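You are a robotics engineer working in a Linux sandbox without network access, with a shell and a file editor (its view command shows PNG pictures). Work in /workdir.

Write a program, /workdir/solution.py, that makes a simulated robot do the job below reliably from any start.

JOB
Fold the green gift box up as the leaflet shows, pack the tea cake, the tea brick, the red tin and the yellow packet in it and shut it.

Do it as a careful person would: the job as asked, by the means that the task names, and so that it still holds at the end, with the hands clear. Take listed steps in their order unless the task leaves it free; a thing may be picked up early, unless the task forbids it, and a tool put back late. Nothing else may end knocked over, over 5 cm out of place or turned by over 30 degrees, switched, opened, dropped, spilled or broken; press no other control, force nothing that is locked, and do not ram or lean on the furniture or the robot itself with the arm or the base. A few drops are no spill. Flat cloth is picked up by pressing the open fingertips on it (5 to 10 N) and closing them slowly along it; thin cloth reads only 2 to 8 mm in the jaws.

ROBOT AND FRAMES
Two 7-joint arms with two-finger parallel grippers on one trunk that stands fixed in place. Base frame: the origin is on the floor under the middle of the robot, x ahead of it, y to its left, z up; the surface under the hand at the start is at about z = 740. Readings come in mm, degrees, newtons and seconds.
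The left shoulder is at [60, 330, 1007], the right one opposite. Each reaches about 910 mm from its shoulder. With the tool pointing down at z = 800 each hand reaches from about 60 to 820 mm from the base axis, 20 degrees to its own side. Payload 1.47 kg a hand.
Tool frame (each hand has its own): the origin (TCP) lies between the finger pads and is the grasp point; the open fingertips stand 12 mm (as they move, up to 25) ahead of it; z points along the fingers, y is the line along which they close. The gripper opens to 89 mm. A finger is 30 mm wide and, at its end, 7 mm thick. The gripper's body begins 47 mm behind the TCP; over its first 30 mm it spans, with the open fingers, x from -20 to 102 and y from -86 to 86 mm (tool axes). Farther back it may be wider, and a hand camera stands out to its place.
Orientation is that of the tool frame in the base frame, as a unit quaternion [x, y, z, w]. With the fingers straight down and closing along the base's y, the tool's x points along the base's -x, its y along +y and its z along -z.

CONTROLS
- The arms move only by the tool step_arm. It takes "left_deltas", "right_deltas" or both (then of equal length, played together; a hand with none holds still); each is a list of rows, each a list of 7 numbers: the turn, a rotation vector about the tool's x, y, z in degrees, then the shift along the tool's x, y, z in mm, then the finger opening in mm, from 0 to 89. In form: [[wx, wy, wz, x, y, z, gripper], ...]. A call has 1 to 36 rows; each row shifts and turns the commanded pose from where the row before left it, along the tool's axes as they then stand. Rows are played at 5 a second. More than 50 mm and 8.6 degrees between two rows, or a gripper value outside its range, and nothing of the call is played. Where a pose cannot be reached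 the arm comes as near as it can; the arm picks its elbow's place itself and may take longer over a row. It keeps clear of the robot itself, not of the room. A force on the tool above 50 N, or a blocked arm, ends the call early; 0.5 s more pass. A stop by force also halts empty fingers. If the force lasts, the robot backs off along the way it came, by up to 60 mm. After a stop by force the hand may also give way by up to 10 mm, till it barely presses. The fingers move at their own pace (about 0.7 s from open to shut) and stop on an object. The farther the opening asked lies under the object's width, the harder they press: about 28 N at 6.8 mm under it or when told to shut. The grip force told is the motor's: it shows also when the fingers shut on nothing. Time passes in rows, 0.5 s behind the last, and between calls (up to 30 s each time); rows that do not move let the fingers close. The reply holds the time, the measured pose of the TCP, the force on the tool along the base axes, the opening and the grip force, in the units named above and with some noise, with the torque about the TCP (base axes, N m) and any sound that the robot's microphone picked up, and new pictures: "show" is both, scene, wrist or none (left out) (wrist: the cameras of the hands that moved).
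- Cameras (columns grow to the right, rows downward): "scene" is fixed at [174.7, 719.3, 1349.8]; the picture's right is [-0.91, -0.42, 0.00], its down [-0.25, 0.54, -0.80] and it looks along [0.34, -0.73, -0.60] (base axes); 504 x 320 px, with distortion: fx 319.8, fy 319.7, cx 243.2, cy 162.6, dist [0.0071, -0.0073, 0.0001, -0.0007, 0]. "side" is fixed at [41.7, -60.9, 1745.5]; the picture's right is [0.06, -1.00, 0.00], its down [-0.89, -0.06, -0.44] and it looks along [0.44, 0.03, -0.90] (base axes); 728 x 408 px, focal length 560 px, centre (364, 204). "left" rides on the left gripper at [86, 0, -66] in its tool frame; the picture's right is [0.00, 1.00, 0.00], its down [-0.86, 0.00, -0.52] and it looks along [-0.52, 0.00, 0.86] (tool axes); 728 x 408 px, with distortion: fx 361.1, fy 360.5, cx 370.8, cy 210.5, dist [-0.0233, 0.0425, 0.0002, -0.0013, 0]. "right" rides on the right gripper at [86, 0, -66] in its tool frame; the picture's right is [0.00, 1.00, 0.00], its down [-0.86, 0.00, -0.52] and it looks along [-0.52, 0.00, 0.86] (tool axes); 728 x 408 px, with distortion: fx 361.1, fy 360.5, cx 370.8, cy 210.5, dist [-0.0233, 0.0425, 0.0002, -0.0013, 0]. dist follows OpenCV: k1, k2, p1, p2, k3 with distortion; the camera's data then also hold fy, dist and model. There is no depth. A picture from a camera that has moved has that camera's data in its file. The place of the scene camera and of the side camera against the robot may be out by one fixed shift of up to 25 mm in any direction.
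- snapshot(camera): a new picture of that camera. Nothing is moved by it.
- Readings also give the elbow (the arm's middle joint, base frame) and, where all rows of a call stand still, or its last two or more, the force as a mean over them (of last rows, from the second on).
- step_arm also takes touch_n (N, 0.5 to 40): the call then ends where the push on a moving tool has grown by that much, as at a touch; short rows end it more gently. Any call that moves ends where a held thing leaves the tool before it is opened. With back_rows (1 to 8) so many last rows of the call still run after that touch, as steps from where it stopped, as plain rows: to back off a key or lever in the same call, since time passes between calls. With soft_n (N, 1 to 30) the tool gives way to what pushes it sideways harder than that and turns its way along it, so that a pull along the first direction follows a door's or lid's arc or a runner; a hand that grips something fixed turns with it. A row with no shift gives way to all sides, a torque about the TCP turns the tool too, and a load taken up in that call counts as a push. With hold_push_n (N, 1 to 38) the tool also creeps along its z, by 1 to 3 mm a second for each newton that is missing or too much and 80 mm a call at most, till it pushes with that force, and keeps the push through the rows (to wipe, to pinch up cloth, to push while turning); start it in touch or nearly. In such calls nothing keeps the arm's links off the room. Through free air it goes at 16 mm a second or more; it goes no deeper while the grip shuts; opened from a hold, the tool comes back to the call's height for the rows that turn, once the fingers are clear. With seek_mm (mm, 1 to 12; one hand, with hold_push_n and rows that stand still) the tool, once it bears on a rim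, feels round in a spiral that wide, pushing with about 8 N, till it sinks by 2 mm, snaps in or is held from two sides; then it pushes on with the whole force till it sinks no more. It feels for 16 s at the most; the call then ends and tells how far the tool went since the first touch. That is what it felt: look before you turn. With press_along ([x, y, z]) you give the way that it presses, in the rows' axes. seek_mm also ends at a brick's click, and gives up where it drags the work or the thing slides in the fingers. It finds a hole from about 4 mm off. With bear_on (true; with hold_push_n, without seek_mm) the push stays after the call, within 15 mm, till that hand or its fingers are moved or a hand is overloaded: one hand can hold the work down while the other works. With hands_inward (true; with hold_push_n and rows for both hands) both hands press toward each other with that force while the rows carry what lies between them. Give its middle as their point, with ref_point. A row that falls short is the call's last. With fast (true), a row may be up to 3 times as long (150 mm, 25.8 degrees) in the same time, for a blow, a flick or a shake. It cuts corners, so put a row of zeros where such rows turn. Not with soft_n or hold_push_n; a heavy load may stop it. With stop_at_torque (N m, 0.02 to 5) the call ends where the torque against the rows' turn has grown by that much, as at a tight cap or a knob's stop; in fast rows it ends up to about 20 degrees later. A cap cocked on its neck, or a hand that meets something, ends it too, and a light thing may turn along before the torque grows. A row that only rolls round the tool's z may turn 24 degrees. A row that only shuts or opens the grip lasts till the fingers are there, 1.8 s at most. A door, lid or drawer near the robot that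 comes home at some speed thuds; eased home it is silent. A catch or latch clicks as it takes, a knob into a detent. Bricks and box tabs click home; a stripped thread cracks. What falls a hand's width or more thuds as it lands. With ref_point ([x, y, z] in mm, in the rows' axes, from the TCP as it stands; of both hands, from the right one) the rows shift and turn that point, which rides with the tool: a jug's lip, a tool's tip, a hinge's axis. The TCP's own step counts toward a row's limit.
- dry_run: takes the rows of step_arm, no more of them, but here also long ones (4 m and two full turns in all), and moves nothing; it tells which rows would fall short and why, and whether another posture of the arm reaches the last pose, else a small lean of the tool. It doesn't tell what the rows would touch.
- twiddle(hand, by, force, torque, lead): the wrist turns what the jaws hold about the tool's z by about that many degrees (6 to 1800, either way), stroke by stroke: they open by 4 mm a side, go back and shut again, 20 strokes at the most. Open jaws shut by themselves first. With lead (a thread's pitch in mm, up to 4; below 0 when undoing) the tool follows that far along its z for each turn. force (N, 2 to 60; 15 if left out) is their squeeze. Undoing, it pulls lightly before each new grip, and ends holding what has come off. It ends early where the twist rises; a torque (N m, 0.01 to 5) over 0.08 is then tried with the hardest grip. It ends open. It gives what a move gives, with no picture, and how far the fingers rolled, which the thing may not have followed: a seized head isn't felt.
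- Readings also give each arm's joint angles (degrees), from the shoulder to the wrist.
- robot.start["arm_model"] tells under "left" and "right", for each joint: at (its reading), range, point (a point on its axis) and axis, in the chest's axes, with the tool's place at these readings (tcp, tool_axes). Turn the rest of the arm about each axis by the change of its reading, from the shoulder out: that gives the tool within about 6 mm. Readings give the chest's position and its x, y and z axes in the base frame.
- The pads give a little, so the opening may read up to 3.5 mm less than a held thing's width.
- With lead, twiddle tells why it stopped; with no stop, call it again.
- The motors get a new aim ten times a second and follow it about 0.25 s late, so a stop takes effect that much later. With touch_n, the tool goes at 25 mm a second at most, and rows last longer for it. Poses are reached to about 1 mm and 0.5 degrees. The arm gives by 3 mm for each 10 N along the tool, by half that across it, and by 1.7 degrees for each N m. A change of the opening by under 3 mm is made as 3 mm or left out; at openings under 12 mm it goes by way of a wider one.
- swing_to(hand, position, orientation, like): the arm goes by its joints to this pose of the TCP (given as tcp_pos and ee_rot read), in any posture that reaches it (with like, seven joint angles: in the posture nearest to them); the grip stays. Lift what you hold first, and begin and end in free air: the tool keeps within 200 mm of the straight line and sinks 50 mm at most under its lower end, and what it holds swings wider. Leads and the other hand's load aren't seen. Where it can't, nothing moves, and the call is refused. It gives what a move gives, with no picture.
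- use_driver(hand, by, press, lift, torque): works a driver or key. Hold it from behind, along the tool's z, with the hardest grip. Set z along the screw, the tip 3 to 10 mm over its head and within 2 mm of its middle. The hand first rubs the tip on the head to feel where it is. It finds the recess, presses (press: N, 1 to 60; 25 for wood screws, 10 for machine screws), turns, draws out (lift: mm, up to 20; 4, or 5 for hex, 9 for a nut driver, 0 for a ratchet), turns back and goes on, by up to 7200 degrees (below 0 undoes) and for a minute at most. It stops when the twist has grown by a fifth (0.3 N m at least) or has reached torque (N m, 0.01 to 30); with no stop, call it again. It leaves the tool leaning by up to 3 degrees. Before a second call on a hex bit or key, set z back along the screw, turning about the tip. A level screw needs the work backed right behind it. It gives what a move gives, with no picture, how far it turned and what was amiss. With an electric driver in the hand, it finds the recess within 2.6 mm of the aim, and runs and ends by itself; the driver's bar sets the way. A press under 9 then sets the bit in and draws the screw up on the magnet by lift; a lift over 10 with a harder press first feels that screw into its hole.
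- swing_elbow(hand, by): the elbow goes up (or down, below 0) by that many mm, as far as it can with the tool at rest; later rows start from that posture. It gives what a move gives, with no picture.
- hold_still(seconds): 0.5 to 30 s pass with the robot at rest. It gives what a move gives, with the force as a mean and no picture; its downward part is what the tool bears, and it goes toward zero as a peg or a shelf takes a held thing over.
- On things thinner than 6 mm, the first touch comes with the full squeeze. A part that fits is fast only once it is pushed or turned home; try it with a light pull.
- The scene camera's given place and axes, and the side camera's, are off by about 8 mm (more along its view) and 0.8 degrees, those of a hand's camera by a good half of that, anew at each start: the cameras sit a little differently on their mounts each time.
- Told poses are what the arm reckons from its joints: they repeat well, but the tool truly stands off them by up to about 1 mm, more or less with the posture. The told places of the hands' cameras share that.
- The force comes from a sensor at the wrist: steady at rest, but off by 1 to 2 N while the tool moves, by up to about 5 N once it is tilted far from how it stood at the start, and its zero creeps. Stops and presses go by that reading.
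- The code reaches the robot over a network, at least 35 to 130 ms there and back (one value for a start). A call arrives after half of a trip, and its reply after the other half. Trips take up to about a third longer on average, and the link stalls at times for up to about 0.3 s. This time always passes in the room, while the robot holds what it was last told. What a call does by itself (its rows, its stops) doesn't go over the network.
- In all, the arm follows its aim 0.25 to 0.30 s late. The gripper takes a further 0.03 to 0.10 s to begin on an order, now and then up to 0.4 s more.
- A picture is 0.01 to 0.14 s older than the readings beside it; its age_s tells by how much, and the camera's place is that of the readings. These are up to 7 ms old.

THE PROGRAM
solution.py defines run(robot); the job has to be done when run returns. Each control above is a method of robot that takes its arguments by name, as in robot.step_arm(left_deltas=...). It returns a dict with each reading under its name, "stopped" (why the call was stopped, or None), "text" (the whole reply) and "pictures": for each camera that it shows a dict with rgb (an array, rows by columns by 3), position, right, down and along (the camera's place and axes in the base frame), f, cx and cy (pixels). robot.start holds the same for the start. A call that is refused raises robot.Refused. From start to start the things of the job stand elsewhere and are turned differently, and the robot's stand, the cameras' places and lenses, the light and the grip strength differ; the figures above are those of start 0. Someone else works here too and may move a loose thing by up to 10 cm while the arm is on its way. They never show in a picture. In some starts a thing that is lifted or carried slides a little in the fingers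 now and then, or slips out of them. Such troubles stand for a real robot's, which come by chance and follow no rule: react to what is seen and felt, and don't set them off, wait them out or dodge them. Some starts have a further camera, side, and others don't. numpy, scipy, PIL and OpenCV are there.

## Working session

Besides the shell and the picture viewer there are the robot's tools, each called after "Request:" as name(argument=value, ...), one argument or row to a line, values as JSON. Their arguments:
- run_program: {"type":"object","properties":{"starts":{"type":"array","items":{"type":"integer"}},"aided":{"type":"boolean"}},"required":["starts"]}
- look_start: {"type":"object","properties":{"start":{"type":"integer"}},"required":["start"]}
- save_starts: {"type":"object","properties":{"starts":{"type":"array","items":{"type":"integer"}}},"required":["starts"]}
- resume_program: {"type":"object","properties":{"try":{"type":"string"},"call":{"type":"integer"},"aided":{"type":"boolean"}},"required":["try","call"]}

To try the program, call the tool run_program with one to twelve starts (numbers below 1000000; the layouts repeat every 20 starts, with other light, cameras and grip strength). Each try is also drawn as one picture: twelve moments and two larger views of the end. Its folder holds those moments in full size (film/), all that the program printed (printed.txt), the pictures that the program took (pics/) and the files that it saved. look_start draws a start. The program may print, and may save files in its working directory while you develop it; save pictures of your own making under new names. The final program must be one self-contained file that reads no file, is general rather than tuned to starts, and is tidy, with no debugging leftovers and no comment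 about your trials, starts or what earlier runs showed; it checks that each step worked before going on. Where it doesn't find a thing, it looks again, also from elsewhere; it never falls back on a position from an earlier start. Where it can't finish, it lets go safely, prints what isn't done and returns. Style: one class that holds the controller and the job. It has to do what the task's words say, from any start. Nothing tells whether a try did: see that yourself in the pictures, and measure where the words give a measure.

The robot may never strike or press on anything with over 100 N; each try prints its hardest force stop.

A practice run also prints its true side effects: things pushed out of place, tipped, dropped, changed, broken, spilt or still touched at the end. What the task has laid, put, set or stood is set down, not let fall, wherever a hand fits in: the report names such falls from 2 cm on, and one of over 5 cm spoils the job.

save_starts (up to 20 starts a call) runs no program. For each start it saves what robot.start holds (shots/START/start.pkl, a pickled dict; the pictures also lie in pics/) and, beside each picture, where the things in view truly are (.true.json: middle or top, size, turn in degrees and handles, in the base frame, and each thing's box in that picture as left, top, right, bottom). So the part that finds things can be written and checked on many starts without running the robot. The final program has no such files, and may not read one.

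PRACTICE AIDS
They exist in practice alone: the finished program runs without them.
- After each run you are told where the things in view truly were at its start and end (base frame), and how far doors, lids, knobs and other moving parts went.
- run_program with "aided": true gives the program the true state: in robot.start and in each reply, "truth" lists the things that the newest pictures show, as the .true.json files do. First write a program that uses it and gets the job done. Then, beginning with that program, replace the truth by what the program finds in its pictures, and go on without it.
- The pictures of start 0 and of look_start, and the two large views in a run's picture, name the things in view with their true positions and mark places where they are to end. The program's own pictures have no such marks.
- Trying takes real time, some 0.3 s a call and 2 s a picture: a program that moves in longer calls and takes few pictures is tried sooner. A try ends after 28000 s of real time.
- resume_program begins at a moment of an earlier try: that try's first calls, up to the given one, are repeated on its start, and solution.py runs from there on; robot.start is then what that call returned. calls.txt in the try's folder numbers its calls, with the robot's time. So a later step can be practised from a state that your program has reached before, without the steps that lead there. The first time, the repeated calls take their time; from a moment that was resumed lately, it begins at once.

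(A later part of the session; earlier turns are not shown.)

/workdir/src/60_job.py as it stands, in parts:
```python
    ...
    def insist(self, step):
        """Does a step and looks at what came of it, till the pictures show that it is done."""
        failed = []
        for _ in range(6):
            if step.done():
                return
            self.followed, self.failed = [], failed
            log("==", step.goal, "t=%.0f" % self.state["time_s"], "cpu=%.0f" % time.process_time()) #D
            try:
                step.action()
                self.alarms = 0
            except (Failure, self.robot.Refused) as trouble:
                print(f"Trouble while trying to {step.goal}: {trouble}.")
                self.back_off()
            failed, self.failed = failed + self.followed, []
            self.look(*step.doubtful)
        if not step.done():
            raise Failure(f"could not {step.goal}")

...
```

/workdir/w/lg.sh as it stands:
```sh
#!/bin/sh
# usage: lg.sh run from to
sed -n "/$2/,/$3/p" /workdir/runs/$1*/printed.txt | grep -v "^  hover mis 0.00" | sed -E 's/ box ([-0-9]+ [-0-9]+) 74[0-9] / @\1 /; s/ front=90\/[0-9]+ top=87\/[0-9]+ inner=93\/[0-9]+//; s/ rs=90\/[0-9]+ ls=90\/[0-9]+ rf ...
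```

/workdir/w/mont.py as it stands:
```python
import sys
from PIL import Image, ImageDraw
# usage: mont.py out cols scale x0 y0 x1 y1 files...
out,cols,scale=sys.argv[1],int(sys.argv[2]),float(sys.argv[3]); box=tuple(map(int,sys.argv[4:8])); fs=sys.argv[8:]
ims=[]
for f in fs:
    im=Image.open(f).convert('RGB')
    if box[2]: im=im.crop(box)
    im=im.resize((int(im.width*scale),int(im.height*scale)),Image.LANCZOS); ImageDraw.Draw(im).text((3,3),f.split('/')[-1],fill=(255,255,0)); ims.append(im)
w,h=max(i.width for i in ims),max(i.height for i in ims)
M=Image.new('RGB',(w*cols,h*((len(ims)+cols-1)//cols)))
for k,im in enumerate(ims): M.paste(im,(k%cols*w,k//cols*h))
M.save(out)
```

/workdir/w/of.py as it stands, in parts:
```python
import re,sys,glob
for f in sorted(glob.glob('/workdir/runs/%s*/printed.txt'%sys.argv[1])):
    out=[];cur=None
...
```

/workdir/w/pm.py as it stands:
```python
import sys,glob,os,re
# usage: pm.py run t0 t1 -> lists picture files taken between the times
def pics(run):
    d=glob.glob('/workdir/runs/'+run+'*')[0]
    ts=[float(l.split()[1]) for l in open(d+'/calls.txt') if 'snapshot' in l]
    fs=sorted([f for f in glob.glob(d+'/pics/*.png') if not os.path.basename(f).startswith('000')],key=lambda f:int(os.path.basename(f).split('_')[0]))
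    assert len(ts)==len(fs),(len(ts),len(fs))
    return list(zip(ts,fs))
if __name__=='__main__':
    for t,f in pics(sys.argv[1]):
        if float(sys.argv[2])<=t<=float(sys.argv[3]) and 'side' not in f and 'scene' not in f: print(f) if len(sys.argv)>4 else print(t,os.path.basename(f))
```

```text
  look mis 0.003 vs truth 1.1 0.4 0.5 vs last 1.3 -0.1 0.6 front=90/89 top=87/86 inner=93/93 back=20/-0 tuck=82/84 rs=90/91 ls=90/90 rfe=90/90 lfe=90/90 rbe=94/93 lbe=89/89 rw=84/84 lw=86/85
== shut the lid t=1068 cpu=189
pair 28 ('left', 22, 24, 63, 0, 0, 0)
  hover mis 0.001 vs truth 0.6 -0.4 0.4 vs last -0.5 -0.7 -0.1
  press l [  2.8 -86.6  46.2] F[ 2.3 -0.1 20.3] g36.0 box 471 172 741 169 0
  hover mis 0.006 vs truth 2.9 0.9 0.0 vs last 1.8 0.6 -0.5
  spread r [-58.   33.2  35.8] F[-0.3 -0.2  0.1] g0.0 rs=89 ls=89 box 472 171 741 170 0
  look mis 0.004 vs truth 0.2 1.1 -0.2 vs last 0.1 -0.3 0.2 front=90/89 top=87/86 inner=93/93 back=19/21 lid=2/-1 tuck=81/84 rs=90/89 ls=90/89 rfe=90/90 lfe=90/90 rbe=93/93 lbe=89/89 rw=84/84 lw=85/85
pair 28 ('left', 22, 22, 68, 0, 0, 0)
  hover mis 0.004 vs truth -0.3 0.3 -0.3 vs last -0.4 -0.8 -0.1
  press l [  0.8 -84.9  47.8] F[ 2.1 -0.  17.9] g36.0 box 472 171 741 170 0
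  hover mis 0.029 vs truth -1.1 2.6 0.2 vs last -1.3 1.6 0.4
  push r [-1.3 -9.7 96.4] F[ 0.5 -0.2  1.8] g35.6 back=90 lid=64 tuck=84 box 472 171 741 170 0
  tuck r [ -2.1 -18.2  73.9] F[0.6 4.2 5.4] g36.0 l [  0.5 -84.7  49.7] F[ 1.5 -2.9 17.8] g36.0 lid=79 tuck=102 box 472 171 741 170 0
  press r [ -1.9 -21.7  53.5] F[0.1 2.6 3.5] g35.6 lid=92 tuck=88 box 472 171 741 170 0
  free r [ -0.7 -22.4  91.2] F[ 0.2 -0.2 -0.1] g35.6 lid=92 tuck=88 rw=88 lw=88 ls=89 box 472 171 741 170 0
  look mis 0.005 vs truth 0.9 -0.0 -0.2 vs last 0.7 -1.1 0.0 front=90/89 top=87/87 inner=93/92 back=89/90 lid=90/92 tuck=89/88 rs=90/90 ls=90/89 rfe=90/90 lfe=90/90 rbe=96/93 lbe=90/90 rw=88/88 lw=88/88
The box is folded, packed and shut.
end t=1204 cpu=206 14:32:36

start 90: the program ran to its end; ended at 1270 s after 530 calls; force stops 0; side effects: none; picture: runs/073_start90/film.png
truly, at the start (base frame, mm): green gift box middle [506.0, 77.0, 741.0], turned 174.0 degrees; tea cake middle [635.0, 419.0, 750.0], turned -40.0 degrees; green gift box inside top [506.0, 75.0, 743.0], turned 174.0 degrees; tea brick middle [616.0, -298.0, 749.0], turned -143.0 degrees; red tin middle [544.0, 364.0, 750.0], turned 26.0 degrees; yellow packet middle [414.0, -298.0, 750.0], turned 106.0 degrees; green gift box lid middle [484.0, -127.0, 741.0], turned to 0.0 degrees (shut 90.0, open 0.0); green gift box right lid wing middle [384.0, -120.0, 741.0], turned to 0.0 degrees (shut 90.0, open 0.0); green gift box lid flap middle [474.0, -222.0, 741.0], turned to 0.0 degrees (shut 90.0, open 0.0); green gift box back wall middle [495.0, -28.0, 741.0], turned to -0.0 degrees (shut 90.0, open 0.0); green gift box right back ear middle [385.0, -16.0, 741.0], turned to 0.0 degrees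 (shut 90.0, open 0.0); green gift box left lid wing middle [583.0, -141.0, 741.0], turned to 0.0 degrees (shut 90.0, open 0.0); green gift box left back ear middle [604.0, -39.0, 741.0], turned to 0.0 degrees (shut 90.0, open 0.0); green gift box right front ear middle [408.0, 195.0, 741.0], turned to -0.0 degrees (shut 90.0, open 0.0); green gift box right side middle [396.0, 88.0, 741.0], turned to 0.0 degrees (shut 90.0, open 0.0); green gift box inner wall middle [523.0, 234.0, 741.0], turned to 0.0 degrees (shut 90.0, open 0.0)
truly, at the end (base frame, mm): green gift box inside top [522.0, 83.0, 743.0], turned 176.0 degrees; green gift box wall top middle [527.0, 163.0, 788.0], turned to 94.1 degrees (shut 90.0, open 0.0); green gift box front wall middle [528.0, 166.0, 765.0], turned to 89.4 degrees (shut 90.0, open 0.0); green gift box inner wall middle [527.0, 159.0, 765.0], turned to 85.1 degrees (shut 90.0, open 0.0); green gift box lid flap middle [527.0, 156.0, 763.0], turned to 88.7 degrees (shut 90.0, open 0.0); green gift box right side middle [436.0, 90.0, 765.0], turned to 90.1 degrees (shut 90.0, open 0.0); green gift box right lid wing middle [440.0, 88.0, 767.0], turned to 87.8 degrees (shut 90.0, open 0.0); green gift box lid middle [522.0, 80.0, 785.0], turned to 91.6 degrees (shut 90.0, open 0.0); green gift box left side middle [609.0, 79.0, 765.0], turned to 90.1 degrees (shut 90.0, open 0.0)
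truly, parts that move: green gift box lid turns from 90 (shut) to 0 (open) degrees: 0 at the start, -0.9 to 91.6 on the way, 91.6 at the end; green gift box right lid wing turns from 90 (shut) to 0 (open) degrees: 0 at the start, 0 to 140.6 on the way, 87.8 at the end; green gift box lid flap turns from 90 (shut) to 0 (open) degrees: 0 at the start, 0 to 141.9 on the way, 88.7 at the end; green gift box back wall turns from 90 (shut) to 0 (open) degrees: -0 at the start, -0.9 to 90.8 on the way, 90.8 at the end; green gift box right back ear turns from 90 (shut) to 0 (open) degrees: 0 at the start, -48.4 to 165.7 on the way, 97.7 at the end; green gift box left lid wing turns from 90 (shut) to 0 (open) degrees: 0 at the start, 0 to 144.6 on the way, 87.8 at the end; green gift box left back ear turns from 90 (shut) to 0 (open) degrees: 0 at the start, -36.1 to 165.7 on the way, 98.1 at the end; green gift box right front ear turns from 90 (shut) to 0 (open) degrees: -0 at the start, -48.5 to 152.1 on the way, 89.6 at the end
box 518 80 741 176 0
  down r [37.1 38.2 14.6] F[-0.4  0.2  0.9] g49.1 box 518 80 741 176 0
  look mis 0.003 vs truth 0.6 3.4 -0.0 vs last -0.4 -0.1 0.1 front=90/89 top=87/89 inner=93/90 tuck=79/84 rs=90/90 ls=90/89 rfe=90/90 lfe=90/90 rbe=96/97 lbe=97/98 rw=82/83 lw=87/86
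== lift the lid t=1081 cpu=165
pair 28 ('left', 24, 24, 39, 0, 0, 0)
  hover mis 0.003 vs truth 0.4 1.9 -0.1 vs last -0.1 -1.5 -0.1
  press l [  1.5 -85.6  46.1] F[ 0.7 -0.5 18. ] g37.1 box 518 80 741 176 0
  hover mis 0.001 vs truth 1.2 1.9 -0.1 vs last 0.6 -1.5 -0.0
  pinch r [ 83.1 213.2  19.6] F[ 0.2 -0.8  2.5] g2.7 l [  1.9 -85.7  45.9] F[ 0.9 -0.8 17.4] g37.1 lid=0 tuck=84 box 518 80 741 176 0
  lift r [ 83.6 135.  123.4] F[1.3 4.  0.3] g2.7 l [  1.9 -86.   45.6] F[ 0.6 -0.8 16.7] g37.1 lid=2 tuck=84 box 517 79 743 176 1
  look mis 0.003 vs truth 0.7 1.6 -0.1 vs last 0.1 -1.8 -0.1 front=90/89 top=87/89 inner=93/90 back=17/0 lid=3/-1 tuck=82/84 rs=90/90 ls=90/89 rfe=90/90 lfe=90/90 rbe=99/97 lbe=99/98 rw=82/83 lw=84/86
== shut the lid t=1126 cpu=174
pair 28 ('left', 22, 24, 63, 0, 0, 0)
  hover mis 0.001 vs truth 0.8 0.7 -0.3 vs last 0.1 -0.9 -0.2
  press l [  2.6 -87.1  46.1] F[ 3.  -1.4 20.2] g34.7 box 518 80 741 176 0
  hover mis 0.009 vs truth 1.5 1.9 -0.4 vs last 0.8 0.3 -0.2
  spread r [-59.6  35.3  37. ] F[-0.3 -0.   0.3] g0.0 rs=89 ls=89 box 519 80 741 176 0
  look mis 0.004 vs truth 0.1 1.3 0.2 vs last 1.4 -0.3 0.4 front=90/89 top=87/89 inner=93/90 back=18/21 lid=2/-1 tuck=82/84 rs=90/89 ls=90/89 rfe=90/90 lfe=90/90 rbe=98/97 lbe=99/98 rw=82/83 lw=84/86
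pair 28 ('left', 22, 22, 68, 0, 0, 0)
  hover mis 0.002 vs truth 0.0 0.2 -0.1 vs last -0.1 -1.1 -0.3
  press l [  1.6 -87.7  45.8] F[ 0.  -0.6 19. ] g36.3 box 520 80 741 176 0
  hover mis 0.042 vs truth -7.1 10.1 2.5 vs last -7.2 7.8 2.2
  shift 8.9
  push r [-1.3 -9.1 96.2] F[0.2 1.6 1.1] g35.9 back=91 lid=63 tuck=84 box 520 79 741 176 0
  tuck r [ -2.4 -17.6  79.3] F[ 3.5  7.6 11.6] g36.7 l [  1.8 -87.8  49. ] F[ 2.2 -3.5 22.7] g36.7 lid=75 tuck=96 box 520 79 741 176 0
  press r [ -5.1 -21.9  78.6] F[ 9.9 13.  39.2] g37.8 lid=75 tuck=95 box 522 83 741 176 0
  free r [ -1.8 -21.7  91.2] F[ 0.2  0.4 -0.3] g34.7 lid=92 tuck=89 rw=88 lw=88 rs=90 box 522 84 741 176 0
  look mis 0.006 vs truth 0.9 1.4 0.5 vs last 2.8 4.1 0.2 front=90/89 top=87/94 inner=93/85 back=91/91 lid=107/92 tuck=88/89 rs=90/90 ls=90/89 rfe=90/90 lfe=90/90 rbe=98/98 lbe=99/98 rw=88/88 lw=88/88
The box is folded, packed and shut.
end t=1270 cpu=192 14:32:24

start 92: the program ran to its end; ended at 1435 s after 629 calls; force stops 0; side effects: none; picture: runs/073_start92/film.png
truly, at the start (base frame, mm): green gift box middle [528.0, -16.0, 741.0], turned -163.0 degrees; tea cake middle [430.0, 251.0, 750.0], turned 19.0 degrees; green gift box inside top [528.0, -18.0, 743.0], turned -163.0 degrees; tea brick middle [418.0, -522.0, 749.0], turned -88.0 degrees; red tin middle [541.0, 359.0, 750.0], turned -34.0 degrees; yellow packet middle [409.0, -325.0, 750.0], turned -169.0 degrees; green gift box lid flap middle [615.0, -304.0, 741.0], turned to 0.0 degrees (shut 90.0, open 0.0); green gift box right lid wing middle [492.0, -244.0, 741.0], turned to 0.0 degrees (shut 90.0, open 0.0); green gift box lid middle [587.0, -212.0, 741.0], turned to 0.0 degrees (shut 90.0, open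 0.0); green gift box inner wall middle [482.0, 136.0, 741.0], turned to 0.0 degrees (shut 90.0, open 0.0); green gift box wall top middle [490.0, 111.0, 741.0], turned to -0.0 degrees (shut 90.0, open 0.0); green gift box front wall middle [497.0, 85.0, 741.0], turned to -0.0 degrees (shut 90.0, open 0.0); green gift box right front ear middle [391.0, 55.0, 741.0], turned to -0.0 degrees (shut 90.0, open 0.0); green gift box left lid wing middle [684.0, -186.0, 741.0], turned to 0.0 degrees (shut 90.0, open 0.0); green gift box back wall middle [558.0, -117.0, 741.0], turned to -0.0 degrees (shut 90.0, open 0.0); green gift box left front ear middle [602.0, 119.0, 741.0], turned to -0.0 degrees (shut 90.0, open 0.0)
truly, at the end (base frame, mm): green gift box inside top [501.0, -11.0, 743.0], turned -161.0 degrees; green gift box wall top middle [474.0, 64.0, 788.0], turned to 91.0 degrees (shut 90.0, open 0.0); green gift box back wall middle [527.0, -87.0, 765.0], turned to 90.7 degrees (shut 90.0, open 0.0); green gift box front wall middle [473.0, 67.0, 765.0], turned to 89.4 degrees (shut 90.0, open 0.0); green gift box inner wall middle [476.0, 61.0, 765.0], turned to 88.1 degrees (shut 90.0, open 0.0); green gift box right lid wing middle [423.0, -39.0, 767.0], turned to 87.8 degrees (shut 90.0, open 0.0); green gift box right side middle [419.0, -38.0, 765.0], turned to 89.9 degrees (shut 90.0, open 0.0); green gift box lid middle [502.0, -14.0, 785.0], turned to 91.8 degrees (shut 90.0, open 0.0)
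truly, parts that move: green gift box lid flap turns from 90 (shut) to 0 (open) degrees: 0 at the start, 0 to 143.5 on the way, 88.5 at the end; green gift box right lid wing turns from 90 (shut) to 0 (open) degrees: 0 at the start, 0 to 141.3 on the way, 87.8 at the end; green gift box lid turns from 90 (shut) to 0 (open) degrees: 0 at the start, -1.1 to 91.8 on the way, 91.8 at the end; green gift box inner wall turns from 90 (shut) to 0 (open) degrees: 0 at the start, 0 to 108.6 on the way, 88.1 at the end; green gift box wall top turns from 90 (shut) to 0 (open) degrees: -0 at the start, -0 to 97.7 on the way, 91 at the end; green gift box front wall turns from 90 (shut) to 0 (open) degrees: -0 at the start, -0.2 to 90.6 on the way, 89.4 at the end; green gift box right front ear turns from 90 (shut) to 0 (open) degrees: -0 at the start, -42.2 to 151.3 on the way, 89.6 at the end; green gift box left lid wing turns from 90 (shut) to 0 (open) degrees: 0 at the start, 0 to 141.6 on the way, 87.8 at the end
box 500 -12 741 -162 0
  down r [34.7 40.   5.7] F[0.  0.1 0.5] g49.6 box 500 -12 741 -162 0
  look mis 0.002 vs truth -0.7 1.1 0.3 vs last -0.0 -0.4 -0.1 front=90/89 top=87/86 inner=93/93 tuck=84/85 rs=90/90 ls=90/89 rfe=90/90 lfe=90/90 rbe=99/99 lbe=100/99 rw=83/83 lw=83/84
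== lift the lid t=1243 cpu=199
pair 28 ('left', 22, 23, 104, 0, 0, 0)
  hover mis 0.004 vs truth -0.1 0.9 0.5 vs last 0.5 -0.2 0.2
  press l [  1.5 -87.1  45.7] F[ 0.3  1.6 19.3] g36.9 box 500 -12 741 -162 0
  hover mis 0.004 vs truth 1.2 -1.1 0.0 vs last 1.9 -2.2 -0.3
  pinch r [ 83.1 213.7  19.5] F[-0.7 -0.9  0.1] g2.8 l [  1.5 -87.8  45.6] F[ 0.8  0.6 19.2] g36.9 lid=-0 tuck=85 box 500 -13 742 -162 0
  lift r [ 83.5 134.9 124.3] F[ 1.3  3.5 -0.5] g3.2 l [  1.3 -88.2  45.2] F[ 1.4 -1.4 19.4] g36.9 lid=4 tuck=85 box 500 -13 743 -162 1
  look mis 0.002 vs truth -0.4 1.1 0.1 vs last 0.3 0.0 -0.2 front=90/89 top=87/86 inner=93/93 back=20/0 tuck=83/85 rs=90/90 ls=90/89 rfe=90/90 lfe=90/90 rbe=99/99 lbe=100/99 rw=83/84 lw=83/84
== shut the lid t=1296 cpu=207
pair 27 ('left', 22, 23, 63, 0, 0, 0)
  hover mis 0.002 vs truth -0.0 0.6 0.2 vs last 0.3 -0.5 0.1
  press l [  1.8 -86.1  46. ] F[ 0.2  1.4 19.1] g37.2 box 500 -12 741 -162 0
  hover mis 0.005 vs truth -0.4 0.6 0.5 vs last 0.0 -0.5 0.4
  spread r [-57.6  35.2  36. ] F[0.2 0.2 0. ] g0.0 rs=89 ls=89 box 501 -12 741 -162 0
  look mis 0.003 vs truth -0.8 0.8 -0.5 vs last 0.5 -0.3 0.4 front=90/89 top=87/86 inner=93/93 back=20/21 tuck=83/85 rs=90/89 ls=90/89 rfe=90/90 lfe=90/90 rbe=99/99 lbe=100/99 rw=83/84 lw=83/84
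pair 28 ('left', 22, 22, 68, 0, 0, 0)
  hover mis 0.002 vs truth -0.5 0.9 -0.5 vs last 0.3 0.1 -0.0
  press l [  1.9 -86.4  45.8] F[ 1.3 -1.3 20.6] g37.2 box 501 -13 741 -161 0
  hover mis 0.008 vs truth -1.4 0.4 0.5 vs last -0.6 -1.4 -0.1
  push r [-0.2 -9.9 94.8] F[-0.6  1.   1.2] g35.6 back=91 lid=64 tuck=85 box 501 -13 741 -162 0
  tuck r [ -0.1 -17.1  78.6] F[ 6.4  5.5 15.5] g37.6 l [  1.8 -86.7  48.4] F[ 0.5 -3.4 24.2] g37.6 lid=75 tuck=97 box 501 -13 741 -161 0
  press r [ -0.3 -22.5  52.9] F[ 3.1 -0.3  7.8] g36.4 lid=92 tuck=89 box 500 -10 741 -161 0
  free r [ -0.8 -21.7  88.8] F[ 0.1 -0.  -0.2] g35.6 lid=92 tuck=88 rw=88 lw=88 ls=90 box 500 -10 741 -161 0
  look mis 0.006 vs truth -0.6 1.3 0.1 vs last -0.8 2.5 0.6 front=90/89 top=87/91 inner=93/88 back=90/91 lid=108/92 tuck=88/88 rs=90/89 ls=90/90 rfe=90/90 lfe=90/90 rbe=99/99 lbe=99/99 rw=90/88 lw=88/88
The box is folded, packed and shut.
end t=1435 cpu=221 14:35:04

start 93: the program ran to its end; ended at 1186 s after 519 calls; force stops 1, the hardest at 50 N; side effects: none; picture: runs/073_start93/film.png
truly, at the start (base frame, mm): green gift box middle [368.0, 62.0, 741.0], turned 179.0 degrees; tea cake middle [443.0, 412.0, 750.0], turned 136.0 degrees; green gift box inside top [368.0, 60.0, 743.0], turned 179.0 degrees; tea brick middle [440.0, -320.0, 749.0], turned -169.0 degrees; red tin middle [332.0, 422.0, 750.0], turned -157.0 degrees; yellow packet middle [286.0, -346.0, 750.0], turned 86.0 degrees; green gift box left front ear middle [481.0, 167.0, 741.0], turned to -0.0 degrees (shut 90.0, open 0.0); green gift box inner wall middle [372.0, 221.0, 741.0], turned to 0.0 degrees (shut 90.0, open 0.0); green gift box wall top middle [371.0, 194.0, 741.0], turned to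 -0.0 degrees (shut 90.0, open 0.0); gift box leaflet middle [669.0, 104.0, 873.0], turned -95.0 degrees; green gift box front wall middle [371.0, 167.0, 741.0], turned to -0.0 degrees (shut 90.0, open 0.0); green gift box left side middle [478.0, 59.0, 741.0], turned to 0.0 degrees (shut 90.0, open 0.0); green gift box back wall middle [365.0, -43.0, 741.0], turned to -0.0 degrees (shut 90.0, open 0.0); green gift box right front ear middle [261.0, 172.0, 741.0], turned to -0.0 degrees (shut 90.0, open 0.0); green gift box lid middle [363.0, -143.0, 741.0], turned to 0.0 degrees (shut 90.0, open 0.0); green gift box left back ear middle [475.0, -45.0, 741.0], turned to 0.0 degrees (shut 90.0, open 0.0)
truly, at the end (base frame, mm): green gift box middle [377.0, 64.0, 741.0], turned -179.0 degrees; green gift box inside top [377.0, 62.0, 743.0], turned -179.0 degrees; green gift box wall top middle [376.0, 142.0, 789.0], turned to 87.2 degrees (shut 90.0, open 0.0); green gift box front wall middle [376.0, 146.0, 765.0], turned to 89.4 degrees (shut 90.0, open 0.0); green gift box inner wall middle [376.0, 138.0, 766.0], turned to 91.9 degrees (shut 90.0, open 0.0); green gift box lid middle [377.0, 59.0, 785.0], turned to 91.9 degrees (shut 90.0, open 0.0); green gift box left side middle [464.0, 65.0, 765.0], turned to 89.5 degrees (shut 90.0, open 0.0); green gift box left lid wing middle [460.0, 63.0, 767.0], turned to 87.7 degrees (shut 90.0, open 0.0); gift box leaflet middle [669.0, 104.0, 873.0], turned -95.0 degrees; green gift box right lid wing middle [294.0, 60.0, 767.0], turned to 87.7 degrees (shut 90.0, open 0.0); green gift box right side middle [290.0, 62.0, 765.0], turned to 89.6 degrees (shut 90.0, open 0.0)
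truly, parts that move: green gift box left front ear turns from 90 (shut) to 0 (open) degrees: -0 at the start, -54.9 to 155 on the way, 89.6 at the end; green gift box inner wall turns from 90 (shut) to 0 (open) degrees: 0 at the start, 0 to 108.4 on the way, 91.9 at the end; green gift box wall top turns from 90 (shut) to 0 (open) degrees: -0 at the start, -0 to 98.1 on the way, 87.2 at the end; green gift box front wall turns from 90 (shut) to 0 (open) degrees: -0 at the start, -0.1 to 90.6 on the way, 89.4 at the end; green gift box left side turns from 90 (shut) to 0 (open) degrees: 0 at the start, 0 to 153.7 on the way, 89.5 at the end; green gift box back wall turns from 90 (shut) to 0 (open) degrees: -0 at the start, -0.6 to 90.6 on the way, 90.5 at the end; green gift box right front ear turns from 90 (shut) to 0 (open) degrees: -0 at the start, -60.4 to 153.5 on the way, 89.6 at the end; green gift box lid turns from 90 (shut) to 0 (open) degrees: 0 at the start, -0.7 to 91.9 on the way, 91.9 at the end
x 373 65 741 179 0
  down r [36.5 38.4  5.6] F[0.3 0.1 0.3] g49.6 box 373 65 741 179 0
  look mis 0.004 vs truth 1.4 3.3 0.6 vs last 0.3 0.4 -0.1 front=90/89 top=87/87 inner=93/92 tuck=81/85 rs=90/91 ls=90/90 rfe=90/90 lfe=90/90 rbe=94/94 lbe=90/91 rw=86/85 lw=87/86
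== lift the lid t=993 cpu=167
pair 27 ('left', 22, 23, 107, 0, 0, 1)
  hover mis 0.001 vs truth 0.8 -0.1 0.5 vs last -0.6 -3.4 -0.1
  press l [  2.2 -85.9  46.4] F[ 1.9 -0.1 20.1] g37.1 box 373 65 741 179 0
  hover mis 0.015 vs truth -2.8 3.6 0.6 vs last -4.3 0.3 0.0
  shift 4.2
  pinch r [-83.2 213.   19.9] F[ 1.1 -1.6  0. ] g2.9 l [  1.8 -85.7  45.9] F[ 1.  -0.3 19. ] g37.1 lid=-0 tuck=85 box 374 65 741 180 0
  lift r [-84.3 134.3 124.8] F[-0.6  3.  -0.1] g3.2 l [  1.6 -86.8  45.5] F[ 0.8 -1.9 18.7] g37.1 lid=4 tuck=85 box 375 65 743 -180 1
  look mis 0.004 vs truth 1.1 1.6 0.5 vs last 1.6 -1.7 0.9 front=90/89 top=87/87 inner=93/92 back=19/0 lid=2/-1 tuck=83/85 rs=90/91 ls=90/90 rfe=90/90 lfe=90/90 rbe=96/94 lbe=91/91 rw=84/85 lw=86/86
== shut the lid t=1047 cpu=176
pair 28 ('left', 22, 24, 63, 0, 0, 0)
  hover mis 0.001 vs truth 0.4 -0.3 0.4 vs last -0.7 -1.8 -0.1
  press l [  1.5 -85.5  47. ] F[ 2.  -0.5 17.2] g36.5 box 375 65 741 -180 0
  hover mis 0.010 vs truth 2.8 1.8 0.1 vs last 1.7 0.3 -0.4
  spread r [-57.6  35.5  35.7] F[ 0.2 -0.1  0. ] g0.0 rs=89 ls=89 box 376 64 741 -179 0
  look mis 0.004 vs truth 2.2 1.7 0.0 vs last 2.1 -0.9 0.5 front=90/89 top=87/87 inner=93/92 back=19/22 lid=1/-1 tuck=83/85 rs=90/89 ls=90/89 rfe=90/90 lfe=90/90 rbe=95/94 lbe=91/91 rw=83/85 lw=86/86
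pair 28 ('left', 22, 22, 68, 0, 0, 0)
  hover mis 0.004 vs truth 0.8 0.1 -0.0 vs last -1.4 -1.6 -0.0
  press l [  0.6 -84.9  47.5] F[ 1.2  0.3 16.2] g36.8 box 376 64 741 -179 0
  hover mis 0.032 vs truth -1.9 4.0 0.5 vs last -4.1 2.3 0.4
  push r [-0.6 -9.5 96.4] F[-0.4  1.6  0.9] g35.5 back=91 lid=64 tuck=85 box 377 64 741 -179 0
  tuck r [ -0.5 -19.2  72.5] F[0.8 1.1 1.8] g35.5 l [  0.4 -85.4  49.5] F[ 2.7 -5.3 19.2] g37.1 lid=81 tuck=99 box 377 64 741 -179 0
  press r [ -1.  -21.9  54.6] F[1.5 3.4 6.7] g36.0 lid=92 tuck=88 box 377 63 741 -179 0
  free r [ -0.1 -22.   91.3] F[ 0.4  0.5 -0.5] g35.5 lid=92 tuck=88 rw=88 lw=88 ls=90 box 377 64 741 -179 0
  look mis 0.007 vs truth 1.4 1.3 -0.1 vs last 0.2 -0.4 -0.1 front=90/89 top=87/87 inner=93/92 back=90/90 lid=99/92 tuck=88/88 rs=90/89 ls=90/90 rfe=90/90 lfe=90/90 rbe=94/93 lbe=93/91 rw=94/88 lw=88/88
The box is folded, packed and shut.
end t=1186 cpu=194 14:32:00

start 98: the program ran to its end; ended at 1327 s after 566 calls; force stops 0; side effects: none; picture: runs/073_start98/film.png
truly, at the start (base frame, mm): green gift box middle [455.0, 59.0, 741.0], turned -149.0 degrees; tea cake middle [747.0, 229.0, 750.0], turned -170.0 degrees; green gift box inside top [456.0, 58.0, 743.0], turned -149.0 degrees; tea brick middle [559.0, -300.0, 749.0], turned -109.0 degrees; red tin middle [619.0, 279.0, 750.0], turned -66.0 degrees; yellow packet middle [652.0, -260.0, 750.0], turned 59.0 degrees; green gift box lid flap middle [612.0, -198.0, 741.0], turned to 0.0 degrees (shut 90.0, open 0.0); green gift box lid middle [562.0, -116.0, 741.0], turned to 0.0 degrees (shut 90.0, open 0.0); green gift box left lid wing middle [649.0, -66.0, 741.0], turned to 0.0 degrees (shut 90.0, open 0.0); green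 gift box right lid wing middle [479.0, -171.0, 741.0], turned to 0.0 degrees (shut 90.0, open 0.0); gift box leaflet middle [859.0, -140.0, 873.0], turned -86.0 degrees; green gift box back wall middle [510.0, -31.0, 741.0], turned to -0.0 degrees (shut 90.0, open 0.0); green gift box left back ear middle [604.0, 27.0, 741.0], turned to 0.0 degrees (shut 90.0, open 0.0); green gift box right back ear middle [416.0, -88.0, 741.0], turned to 0.0 degrees (shut 90.0, open 0.0); green gift box left side middle [549.0, 117.0, 741.0], turned to 0.0 degrees (shut 90.0, open 0.0); green gift box right side middle [361.0, 2.0, 741.0], turned to 0.0 degrees (shut 90.0, open 0.0)
truly, at the end (base frame, mm): green gift box inside top [466.0, 59.0, 743.0], turned -150.0 degrees; green gift box wall top middle [426.0, 129.0, 789.0], turned to 88.5 degrees (shut 90.0, open 0.0); green gift box front wall middle [425.0, 132.0, 765.0], turned to 89.4 degrees (shut 90.0, open 0.0); green gift box left side middle [541.0, 104.0, 765.0], turned to 89.5 degrees (shut 90.0, open 0.0); green gift box left lid wing middle [538.0, 100.0, 767.0], turned to 87.7 degrees (shut 90.0, open 0.0); green gift box lid middle [467.0, 57.0, 785.0], turned to 91.9 degrees (shut 90.0, open 0.0); green gift box right lid wing middle [394.0, 18.0, 767.0], turned to 87.7 degrees (shut 90.0, open 0.0)
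truly, parts that move: green gift box lid flap turns from 90 (shut) to 0 (open) degrees: 0 at the start, 0 to 146.1 on the way, 88.4 at the end; green gift box lid turns from 90 (shut) to 0 (open) degrees: 0 at the start, -0.9 to 91.9 on the way, 91.9 at the end; green gift box left lid wing turns from 90 (shut) to 0 (open) degrees: 0 at the start, 0 to 140.3 on the way, 87.7 at the end; green gift box right lid wing turns from 90 (shut) to 0 (open) degrees: 0 at the start, 0 to 140.5 on the way, 87.7 at the end; green gift box back wall turns from 90 (shut) to 0 (open) degrees: -0 at the start, -0.6 to 90.6 on the way, 90.5 at the end; green gift box left back ear turns from 90 (shut) to 0 (open) degrees: 0 at the start, -37.5 to 155.1 on the way, 90.3 at the end; green gift box right back ear turns from 90 (shut) to 0 (open) degrees: 0 at the start, -50.3 to 157.7 on the way, 91.1 at the end; green gift box left side turns from 90 (shut) to 0 (open) degrees: 0 at the start, 0 to 149 on the way, 89.5 at the end
1 box 463 61 741 -151 0
  down r [37.3 38.5  4.5] F[0.1 0.3 0.1] g49.1 box 463 61 741 -151 0
  look mis 0.002 vs truth 0.7 0.6 0.5 vs last -0.2 0.1 0.0 front=90/89 top=87/88 inner=93/91 tuck=86/86 rs=90/90 ls=90/90 rfe=90/90 lfe=90/90 rbe=92/91 lbe=90/90 rw=81/83 lw=84/83
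== lift the lid t=1136 cpu=186
pair 28 ('left', 24, 23, 64, 0, 0, 0)
  hover mis 0.002 vs truth 0.7 1.2 0.3 vs last 0.0 0.6 -0.2
  press l [  1.4 -86.7  46.2] F[ 0.8 -0.1 19.8] g36.8 box 463 61 741 -151 0
  hover mis 0.009 vs truth 1.3 -3.2 0.6 vs last 0.6 -3.8 0.1
  pinch r [ 83.2 213.1  19.9] F[ 1.  -1.1  2.3] g2.7 l [  1.5 -86.9  46.1] F[ 0.5 -0.4 19.5] g36.8 lid=-0 tuck=86 box 463 61 741 -151 0
  lift r [ 83.5 134.3 123.4] F[ 1.4  3.8 -1.1] g2.7 l [  1.6 -87.3  45.7] F[ 0.6 -0.2 19.2] g36.8 lid=6 tuck=86 box 463 60 742 -151 1
  look mis 0.002 vs truth 1.1 0.3 0.3 vs last 0.4 -0.3 -0.2 front=90/89 top=87/88 inner=93/91 back=22/0 lid=-3/-1 tuck=86/86 rs=90/90 ls=90/90 rfe=90/90 lfe=90/90 rbe=92/91 lbe=91/90 rw=82/83 lw=84/83
== shut the lid t=1183 cpu=194
pair 27 ('left', 22, 23, 63, 0, 0, 0)
  hover mis 0.002 vs truth 0.0 -0.7 0.2 vs last -1.0 -1.0 -0.1
  press l [  2.4 -87.3  45.9] F[ 1.8 -1.7 21.4] g36.3 box 464 61 741 -151 0
  hover mis 0.003 vs truth 2.2 1.2 0.8 vs last 2.2 0.9 0.5
  spread r [-58.3  34.6  35.6] F[ 0.3 -0.1  0. ] g0.0 rs=89 ls=89 box 465 61 741 -150 0
  look mis 0.003 vs truth 0.3 0.2 -0.2 vs last 1.2 -0.1 0.5 front=90/89 top=87/88 inner=93/91 back=21/20 lid=-3/-1 tuck=85/86 rs=90/89 ls=90/89 rfe=90/90 lfe=90/90 rbe=92/91 lbe=90/90 rw=82/83 lw=84/83
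pair 27 ('left', 22, 23, 68, 0, 0, 0)
  hover mis 0.004 vs truth -0.4 -1.0 -0.3 vs last -0.6 -1.2 -0.1
  press l [  1.6 -87.   46.2] F[ 0.2  0.6 17.6] g36.3 box 465 61 741 -150 0
  hover mis 0.006 vs truth -1.2 -1.2 0.2 vs last -1.4 -1.4 0.3
  push r [  1.1 -10.1  96. ] F[-1.1  0.9  1.3] g36.3 back=91 lid=63 tuck=86 box 465 61 741 -150 0
  tuck r [  1.1 -20.   72.2] F[0.4 1.3 1.4] g36.3 l [  1.7 -87.7  48.6] F[ 0.9 -2.6 21.9] g36.8 lid=80 tuck=97 box 465 61 741 -150 0
  press r [  1.  -22.1  53.1] F[1.3 0.9 4.8] g36.3 lid=92 tuck=88 box 465 61 741 -150 0
  free r [  1.3 -22.4  91.1] F[0.1 0.3 0. ] g36.3 lid=92 tuck=88 rw=88 lw=88 rs=90 box 465 61 741 -150 0
  look mis 0.006 vs truth 1.2 0.2 -0.2 vs last 1.0 -0.0 -0.1 front=90/89 top=87/88 inner=93/91 back=89/90 lid=90/92 tuck=87/88 rs=90/90 ls=90/89 rfe=90/90 lfe=90/90 rbe=91/91 lbe=90/90 rw=95/88 lw=88/88
The box is folded, packed and shut.
end t=1327 cpu=211 14:33:46
```

```bash
cd /workdir; grep -H -E "Trouble|Giving|CUT|  high|no press|swing (ref|stop)" runs/073*/printed.txt | sed 's/runs\/073_//; s/printed.txt//; s/Trouble while trying to//; s/the force on the tool passed its limit//; s/(the readings.*//' | cut -c1-150; grep -E "^==|^  look" runs/073_start82/printed.txt | sed -E 's/vs last.*(rs=|ls=)/\1/' | head -14 | cut -c1-150
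```

```text
start81/:CUT [] stopped in row 5 (left hand):  at 50 N 
start81/: raise the tuck: a hand met too much resistance.
start82/: turn the front ears in: the box seems to have moved.
start82/: lock the front wall: the inner wall catches on the ears.
start82/: lock the front wall: the inner wall catches on the ears.
start82/: lock the front wall: the inner wall catches on the ears.
start83/:CUT [] stopped in row 9 (right hand):  at 52 N 
start83/: shut the lid: a hand met too much resistance.
start83/: shut the lid: the box seems to have moved.
start83/: shut the lid: the arms don't reach the places for the next step together.
start83/: shut the lid: the arms don't reach the places for the next step together.
start83/: shut the lid: the arms don't reach the places for the next step together.
start83/: shut the lid: the arms don't reach the places for the next step together.
start83/:Giving up: could not shut the lid. Not done: shut the lid.
start88/:swing stopped right time_s: 1226.2
start88/: shut the lid: the right arm was stopped on its way.
start92/: pack the tea cake: the tea cake is never where it was seen.
start93/:CUT [] stopped in row 5 (left hand):  at 50 N 
start93/: raise the tuck: a hand met too much resistance.
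start94/:CUT [] stopped in row 8 (right hand):  at 50 N 
start94/: make room: a hand met too much resistance.
start94/: turn the back ears in: the fingers come down on the left back ear.
start97/: make room: the tea brick is not between the fingers.
start98/: lock the front wall: the inner wall catches on the ears.
  look mis 0.002 vs truth -0.5 0.5 0.2 vs last -0.7 -1.2 -0.1
== raise the right side t=91 cpu=43
  look mis 0.002 vs truth -0.4 0.7 0.1 rs=90/89 rfe=-24/-23 rbe=-27/-23
== raise the left side t=170 cpu=54
  look mis 0.003 vs truth -0.1 0.4 0.3 ls=88/89 rfe=-24/-23 lfe=-21/-22 rbe=-26/-23 lbe=94/-22
== turn the back ears in t=254 cpu=68
  look mis 0.003 vs truth 0.5 0.1 -0.6 ls=88/89 rfe=-24/-23 lfe=-23/-21 rbe=91/157 lbe=100/-21
== turn the front ears in t=314 cpu=79
  look mis 0.003 vs truth 0.4 0.2 -0.6 ls=88/89 rfe=-23/-23 lfe=-23/-21 rbe=91/91 lbe=99/-21
== turn the front ears in t=341 cpu=91
  look mis 0.003 vs truth -0.2 -0.0 -0.5 ls=79/79 rfe=89/90 lfe=87/88 rbe=91/91 lbe=99/-21
== lock the front wall t=423 cpu=102
  look mis 0.007 vs truth 1.1 -0.1 0.3 ls=88/89 rfe=87/90 lfe=85/88 rbe=92/91 lbe=100/-21
== lock the front wall t=520 cpu=123
```

```bash
cd /workdir; python3 w/pm.py 073_start82 240 256 | tail -4; python3 w/pm.py 073_start82 240 256 f | tail -3; sed -n 125,166p src/24_vision.py
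```

```text
254.3 136_left.png
254.4 137_right.png
/workdir/runs/073_start82/pics/136_left.png
/workdir/runs/073_start82/pics/137_right.png
        self.origin, self.yaw = np.array([values["x"], values["y"]]), values["yaw"]
        self.folds = {name: values[name] for name in self.folds}
        self.corners = np.vstack([np.linspace(inner, np.roll(inner, 1, axis=0), 6, endpoint=False).reshape(-1, 3)
                                  for inner, _ in self.faces(self.folds).values()])

    def expect(self, folds):
        self.believe({**self.belief(), **folds})

    def fitted(self, sights, values, doubts, shrinks):
        """Adjusts the values that are in doubt (by so much each) till the box looks as in the pictures."""
        names, doubt = list(doubts), np.array(list(doubts.values()), float)
        nudge = np.array([{"x": 0.6, "y": 0.6, "yaw": 0.2, 0: 0.6, 1: 0.6, 2: 1, 3: 0.1, 4: 0.1, 5: 0.15}.get(name, 1.2) for name in names])
        first = numbers = np.array([values[name] for name in names], float)
        for shrink in shrinks:
            compare = self.comparer(sights, shrink, {**values, **dict(zip(names, numbers))})

            def misses(numbers):
                return compare({**values, **dict(zip(names, numbers))})

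            for _ in range(3 if shrink < 8 else 8):
                slopes = np.array([(misses(numbers + step) - misses(numbers - step)) / (2 * step.sum()) for step in np.diag(nudge * shrink)])
                change = np.linalg.solve(slopes @ slopes.T * shrink + np.diag(doubt ** -2),
                                         slopes @ misses(numbers) * shrink + (numbers - first) / doubt ** 2)
                numbers = numbers - change
                if np.abs(change / nudge).max() < 0.4 * shrink:
                    break
        return {**values, **dict(zip(names, numbers))}

    def likeliest(self, sights, values, grid, shrink):
        """Tries every combination of some values on a grid, and keeps the one that looks most as in the pictures."""
        compare = self.comparer(sights, shrink, values)
        return min(({**values, **dict(zip(grid, numbers))} for numbers in product(*grid.values())), key=lambda tried:
                   shrink * (compare(tried) ** 2).sum() + sum(abs(tried[name] - values[name]) for name in grid) / 20)

    def misfit(self, sights, values):
        """The share of the box's picture, with the green that adjoins it and a margin, that is not as the values have it."""
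        near = []
        for sight in sights:
            drawn = self.drawn(sight, 2, values) > 0.5
            _, patches = cv2.connectedComponents((drawn | (self.shrunk(greenness(sight.rgb) * sight.clear, 2) > 0.8)).astype(np.uint8))
            near.append(cv2.dilate(np.isin(patches, patches[drawn]).astype(np.float32), np.ones((9, 9))).ravel())
        return (self.comparer(sights, 2, values)(values) ** 2 * np.concatenate(near)).sum() / (np.sum(near) + 1)
```

```bash
cd /workdir; python3 w/mont.py w/a.png 2 1 0 0 728 408 runs/073_start82/pics/136_left.png runs/073_start82/pics/137_right.png
```

```text
(no output)
```

View /workdir/w/a.png

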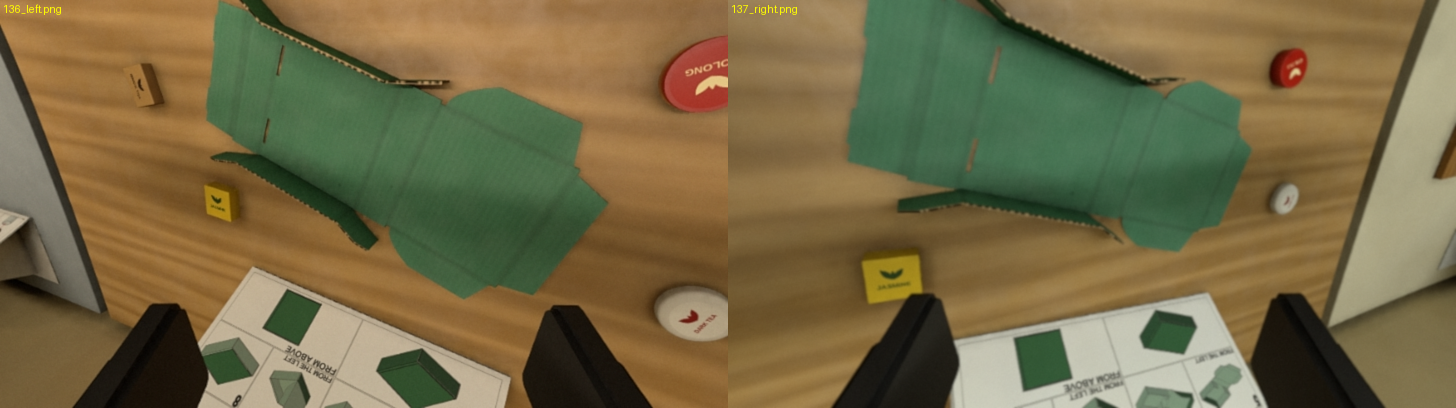

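```bash
cd /workdir; for s in 82 98; do echo "## $s"; w/lg.sh 073_start$s "== lock the front" "== raise the right wing" | grep -E "square|pinch| up |jam|roll|home" | sed -E 's/ @.*//; s/F\[.*\] //' | cut -c1-110; done; echo; grep -h -E "^  square" runs/073*/printed.txt | sed -E 's/.*(rs=.*) box.*/\1/' | tr '\n' '|'; echo; grep -h -E "^  pinch . \[.*front" runs/073*/printed.txt | sed -E 's/.*\[(.*)\] F.* (g[0-9.]+) .*(top=.*) rs=.*/\1 \2 \3/; s/  +/ /g' | tr '\n' '|'
```

```text
## 82
 square r [ 0.7 -169.1 54.9] g55.9 front=-0 top=1 inner=0 rs=90 ls=89 rfe=90 lfe=88
 pinch r [ 0.5 -89.3 48.3] g3.0 front=82 top=3 inner=7 rs=90 ls=89 rfe=90 lfe=89
 up r [ 1.3 -70.3 51.3] g31.9 front=88 top=59 inner=23 rs=90 ls=89 rfe=90 lfe=89
 jam r [ 0.3 -66.3 26.2] g33.4 front=88 top=93 inner=37 rs=90 ls=90 rfe=90 lfe=90
 square r [ 0.3 -91.7 126. ] g75.2 front=47 top=48 inner=19 rs=90 ls=89 rfe=90 lfe=88
 pinch r [ 0.6 -92.3 50. ] g18.6 front=40 top=93 inner=2 rs=90 ls=89 rfe=90 lfe=88
 up r [ 0.4 -70.2 49.9] g32.3 front=90 top=70 inner=7 rs=90 ls=89 rfe=90 lfe=90
 jam r [ 2. -68.7 22. ] g23.6 front=90 top=98 inner=51 rs=90 ls=90 rfe=90 lfe=90
 square r [ 0.2 -86.2 131.2] g75.2 front=50 top=53 inner=22 rs=90 ls=89 rfe=89 lfe=88
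 pinch r [ 0.7 -93.8 48.8] g14.8 front=30 top=94 inner=12 rs=90 ls=89 rfe=89 lfe=88
 up r [ 0.9 -70.3 49.5] g31.9 front=88 top=69 inner=14 rs=90 ls=89 rfe=90 lfe=90
 jam r [ 1.4 -66.2 24.7] g35.3 front=90 top=96 inner=32 rs=90 ls=90 rfe=90 lfe=90
 square r [ 0.6 -89.9 130.2] g74.9 front=51 top=54 inner=12 rs=90 ls=89 rfe=89 lfe=88
 pinch r [ 1. -93.8 51. ] g16.0 front=37 top=94 inner=-1 rs=90 ls=89 rfe=89 lfe=88
 up r [ 0.4 -70.9 51.3] g31.9 front=88 top=70 inner=7 rs=90 ls=89 rfe=90 lfe=90
 roll r [ 1. -69.1 13.2] g29.6 front=90 top=98 inner=50 rs=90 ls=90 rfe=90 lfe=90
 home 2 r [ 0.4 -79.1 64.9] g0.0 front=89 top=87 inner=92
## 98
 square l [ -0.5 -167.5 53.3] g56.1 front=0 top=1 inner=-0 rs=91 ls=89 rfe=90 lfe=88
 pinch l [ -0.1 -88.2 47.8] g3.1 front=83 top=1 inner=7 rs=91 ls=88 rfe=90 lfe=89
 up l [ -0.3 -69.1 50.2] g31.9 front=88 top=57 inner=25 rs=91 ls=88 rfe=90 lfe=90
 jam l [ -1.8 -65.6 23.7] g34.0 front=88 top=93 inner=40 rs=91 ls=89 rfe=90 lfe=90
 square l [ -0.9 -92. 127.3] g75.2 front=47 top=48 inner=21 rs=91 ls=89 rfe=90 lfe=88
 pinch l [ -0.4 -94. 50.7] g15.5 front=34 top=94 inner=4 rs=91 ls=88 rfe=90 lfe=88
 up l [ -0.2 -70.1 51.4] g31.5 front=90 top=68 inner=8 rs=91 ls=88 rfe=90 lfe=90
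 roll l [ -0.8 -69.1 13.2] g30.0 front=90 top=98 inner=50 rs=91 ls=90 rfe=90 lfe=90
 home 2 l [ -1. -78.1 65.3] g0.0 front=89 top=88 inner=91

rs=92 ls=90 rfe=91 lfe=88|rs=90 ls=89 rfe=88 lfe=88|rs=90 ls=89 rfe=90 lfe=88|rs=90 ls=89 rfe=90 lfe=88|rs=90 ls=89 rfe=89 lfe=88|rs=90 ls=89 rfe=89 lfe=88|rs=91 ls=89 rfe=88 lfe=88|rs=92 ls=88 rfe=89 lfe=89|rs=90 ls=89 rfe=88 lfe=90|rs=90 ls=88 rfe=89 lfe=88|rs=89 ls=91 rfe=88 lfe=88|rs=92 ls=91 rfe=90 lfe=91|rs=91 ls=90 rfe=87 lfe=88|rs=92 ls=90 rfe=90 lfe=89|rs=91 ls=89 rfe=90 lfe=88|rs=91 ls=89 rfe=90 lfe=88|
 -0. -89.9 47.7 g3.2 top=3 inner=6| -0.5 -89.6 47.6 g3.4 top=2 inner=9| 0.5 -89.3 48.3 g3.0 top=3 inner=7| 0.6 -92.3 50. g18.6 top=93 inner=2| 0.7 -93.8 48.8 g14.8 top=94 inner=12| 1. -93.8 51. g16.0 top=94 inner=-1| 0.1 -89.4 47.6 g3.4 top=4 inner=8| -0.2 -90.1 47.1 g3.6 top=5 inner=7| 0.4 -90.1 48.4 g3.2 top=2 inner=6| 0.6 -90. 48.6 g3.1 top=3 inner=8| 0.1 -89.4 48. g3.6 top=2 inner=9| -0.3 -89.3 48.1 g3.5 top=5 inner=7| 0.1 -89.8 47.8 g3.5 top=2 inner=10| -0.5 -89.6 48.2 g3.6 top=3 inner=8| -0.1 -88.2 47.8 g3.1 top=1 inner=7| -0.4 -94. 50.7 g15.5 top=94 inner=4|
```

```bash
cd /workdir; for s in 81 93; do grep -B7 "^CUT" runs/073_start$s/printed.txt | cut -c1-120 | sed -E 's/  +/ /g'| head -7; done; echo; grep -B6 "^CUT" runs/073_start94/printed.txt | cut -c1-140| sed -E 's/  +/ /g'| head -6;  grep -B4 "come down" runs/073_start94/printed.txt | cut -c1-200| sed -E 's/  +/ /g'; grep -B3 "^CUT" runs/073_start83/printed.txt | cut -c1-160| sed -E 's/  +/ /g' | head -3
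```

```text
 edge r [ 1. 296.3 1.5] F[0.9 6.4 0.9] g49.8 box 525 57 742 165 0
 preload r [ 0.9 295.4 1.9] F[-0.8 14. 0. ] g50.9 box 525 57 742 165 0
 preload r [ 0.8 295.4 1.5] F[-0.5 14.5 0.7] g50.9 box 525 57 742 165 0
 preload r [ 0.9 295.2 1.7] F[-1.3 16.1 0. ] g51.3 box 525 57 742 165 0
 first r [ 0.9 278.3 35.7] F[-0.2 9.4 7.1] g54.3 tuck=53 box 526 58 742 165 0
 laden [-0.3 9.6 6.6] [-0.2 -0.1 -0.1]
 foot 12.4 3.0 r [ -0.4 271.8 7.5] F[-0.6 12.4 2.2] g25.8 tuck=79 box 526 57 742 165 0
 hover mis 0.006 vs truth 1.6 1.2 0.5 vs last 0.4 -1.4 0.0
 edge r [ -0.6 297.5 3.3] F[1.1 8.8 7.5] g49.9 box 370 63 742 179 0
 preload r [ -0.4 296.9 3. ] F[-1.7 14.1 5.2] g50.9 box 370 63 742 179 0
 preload r [ -0.4 296.8 2.9] F[-1.3 15.3 5.9] g51.2 box 370 63 742 179 0
 first r [ 0.6 282. 35.7] F[ 0.4 12.2 8.5] g54.4 tuck=48 box 370 63 742 179 0
 laden [ 1. 12.5 9. ] [ 0.1 -0.1 0. ]
 foot 11.8 2.6 r [ -0. 273. 7.] F[-0.7 11.8 1.2] g25.9 tuck=78 box 370 63 742 179 0

slide (0, 0, 10)
pair 27 ('left', 24, 23, 87, 0, 2, 1)
 hover mis 0.003 vs truth -1.2 0.1 -0.5 vs last -2.9 -0.4 -0.4
 press l [23. -7.4 8.3] F[ 0.7 -0.8 9.9] g60.8 box 478 40 741 151 0
 hover mis 0.002 vs truth -0.4 1.0 -0.1 vs last -2.1 0.5 0.0
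 press r [ 22.3 217.1 4.7] F[-0.1 0.6 11.6] g61.1 box 478 40 741 151 0
 hover mis 0.006 vs truth 1.0 2.6 0.4 vs last -0.2 1.7 0.1
 press l [ 1. -104.8 9. ] F[ 0.5 0.8 19.9] g62.4 box 475 42 741 155 0
 hover mis 0.007 vs truth 0.4 -1.4 0.4 vs last -0.9 -1.3 0.1
 over r [61. 50.6 20.2] F[-2.8 2. 0.6] g0.0 rbe=172 box 486 46 741 158 0
Trouble while trying to turn the back ears in: the fingers come down on the left back ear.
 hover mis 0.034 vs truth -1.2 3.0 0.6 vs last -3.0 2.6 0.5
 push r [ -0.6 -10.2 95.5] F[0.8 0.6 1. ] g35.7 back=90 lid=64 tuck=84 box 459 25 741 178 0
 tuck r [ -1.3 -18.8 78.9] F[ 3.5 6.4 14.1] g37.2 l [ 1.4 -87. 48.8] F[ 2.1 -2.8 22.6] g38.0 lid=75 tuck=97 box 459 25 741 178 0
```

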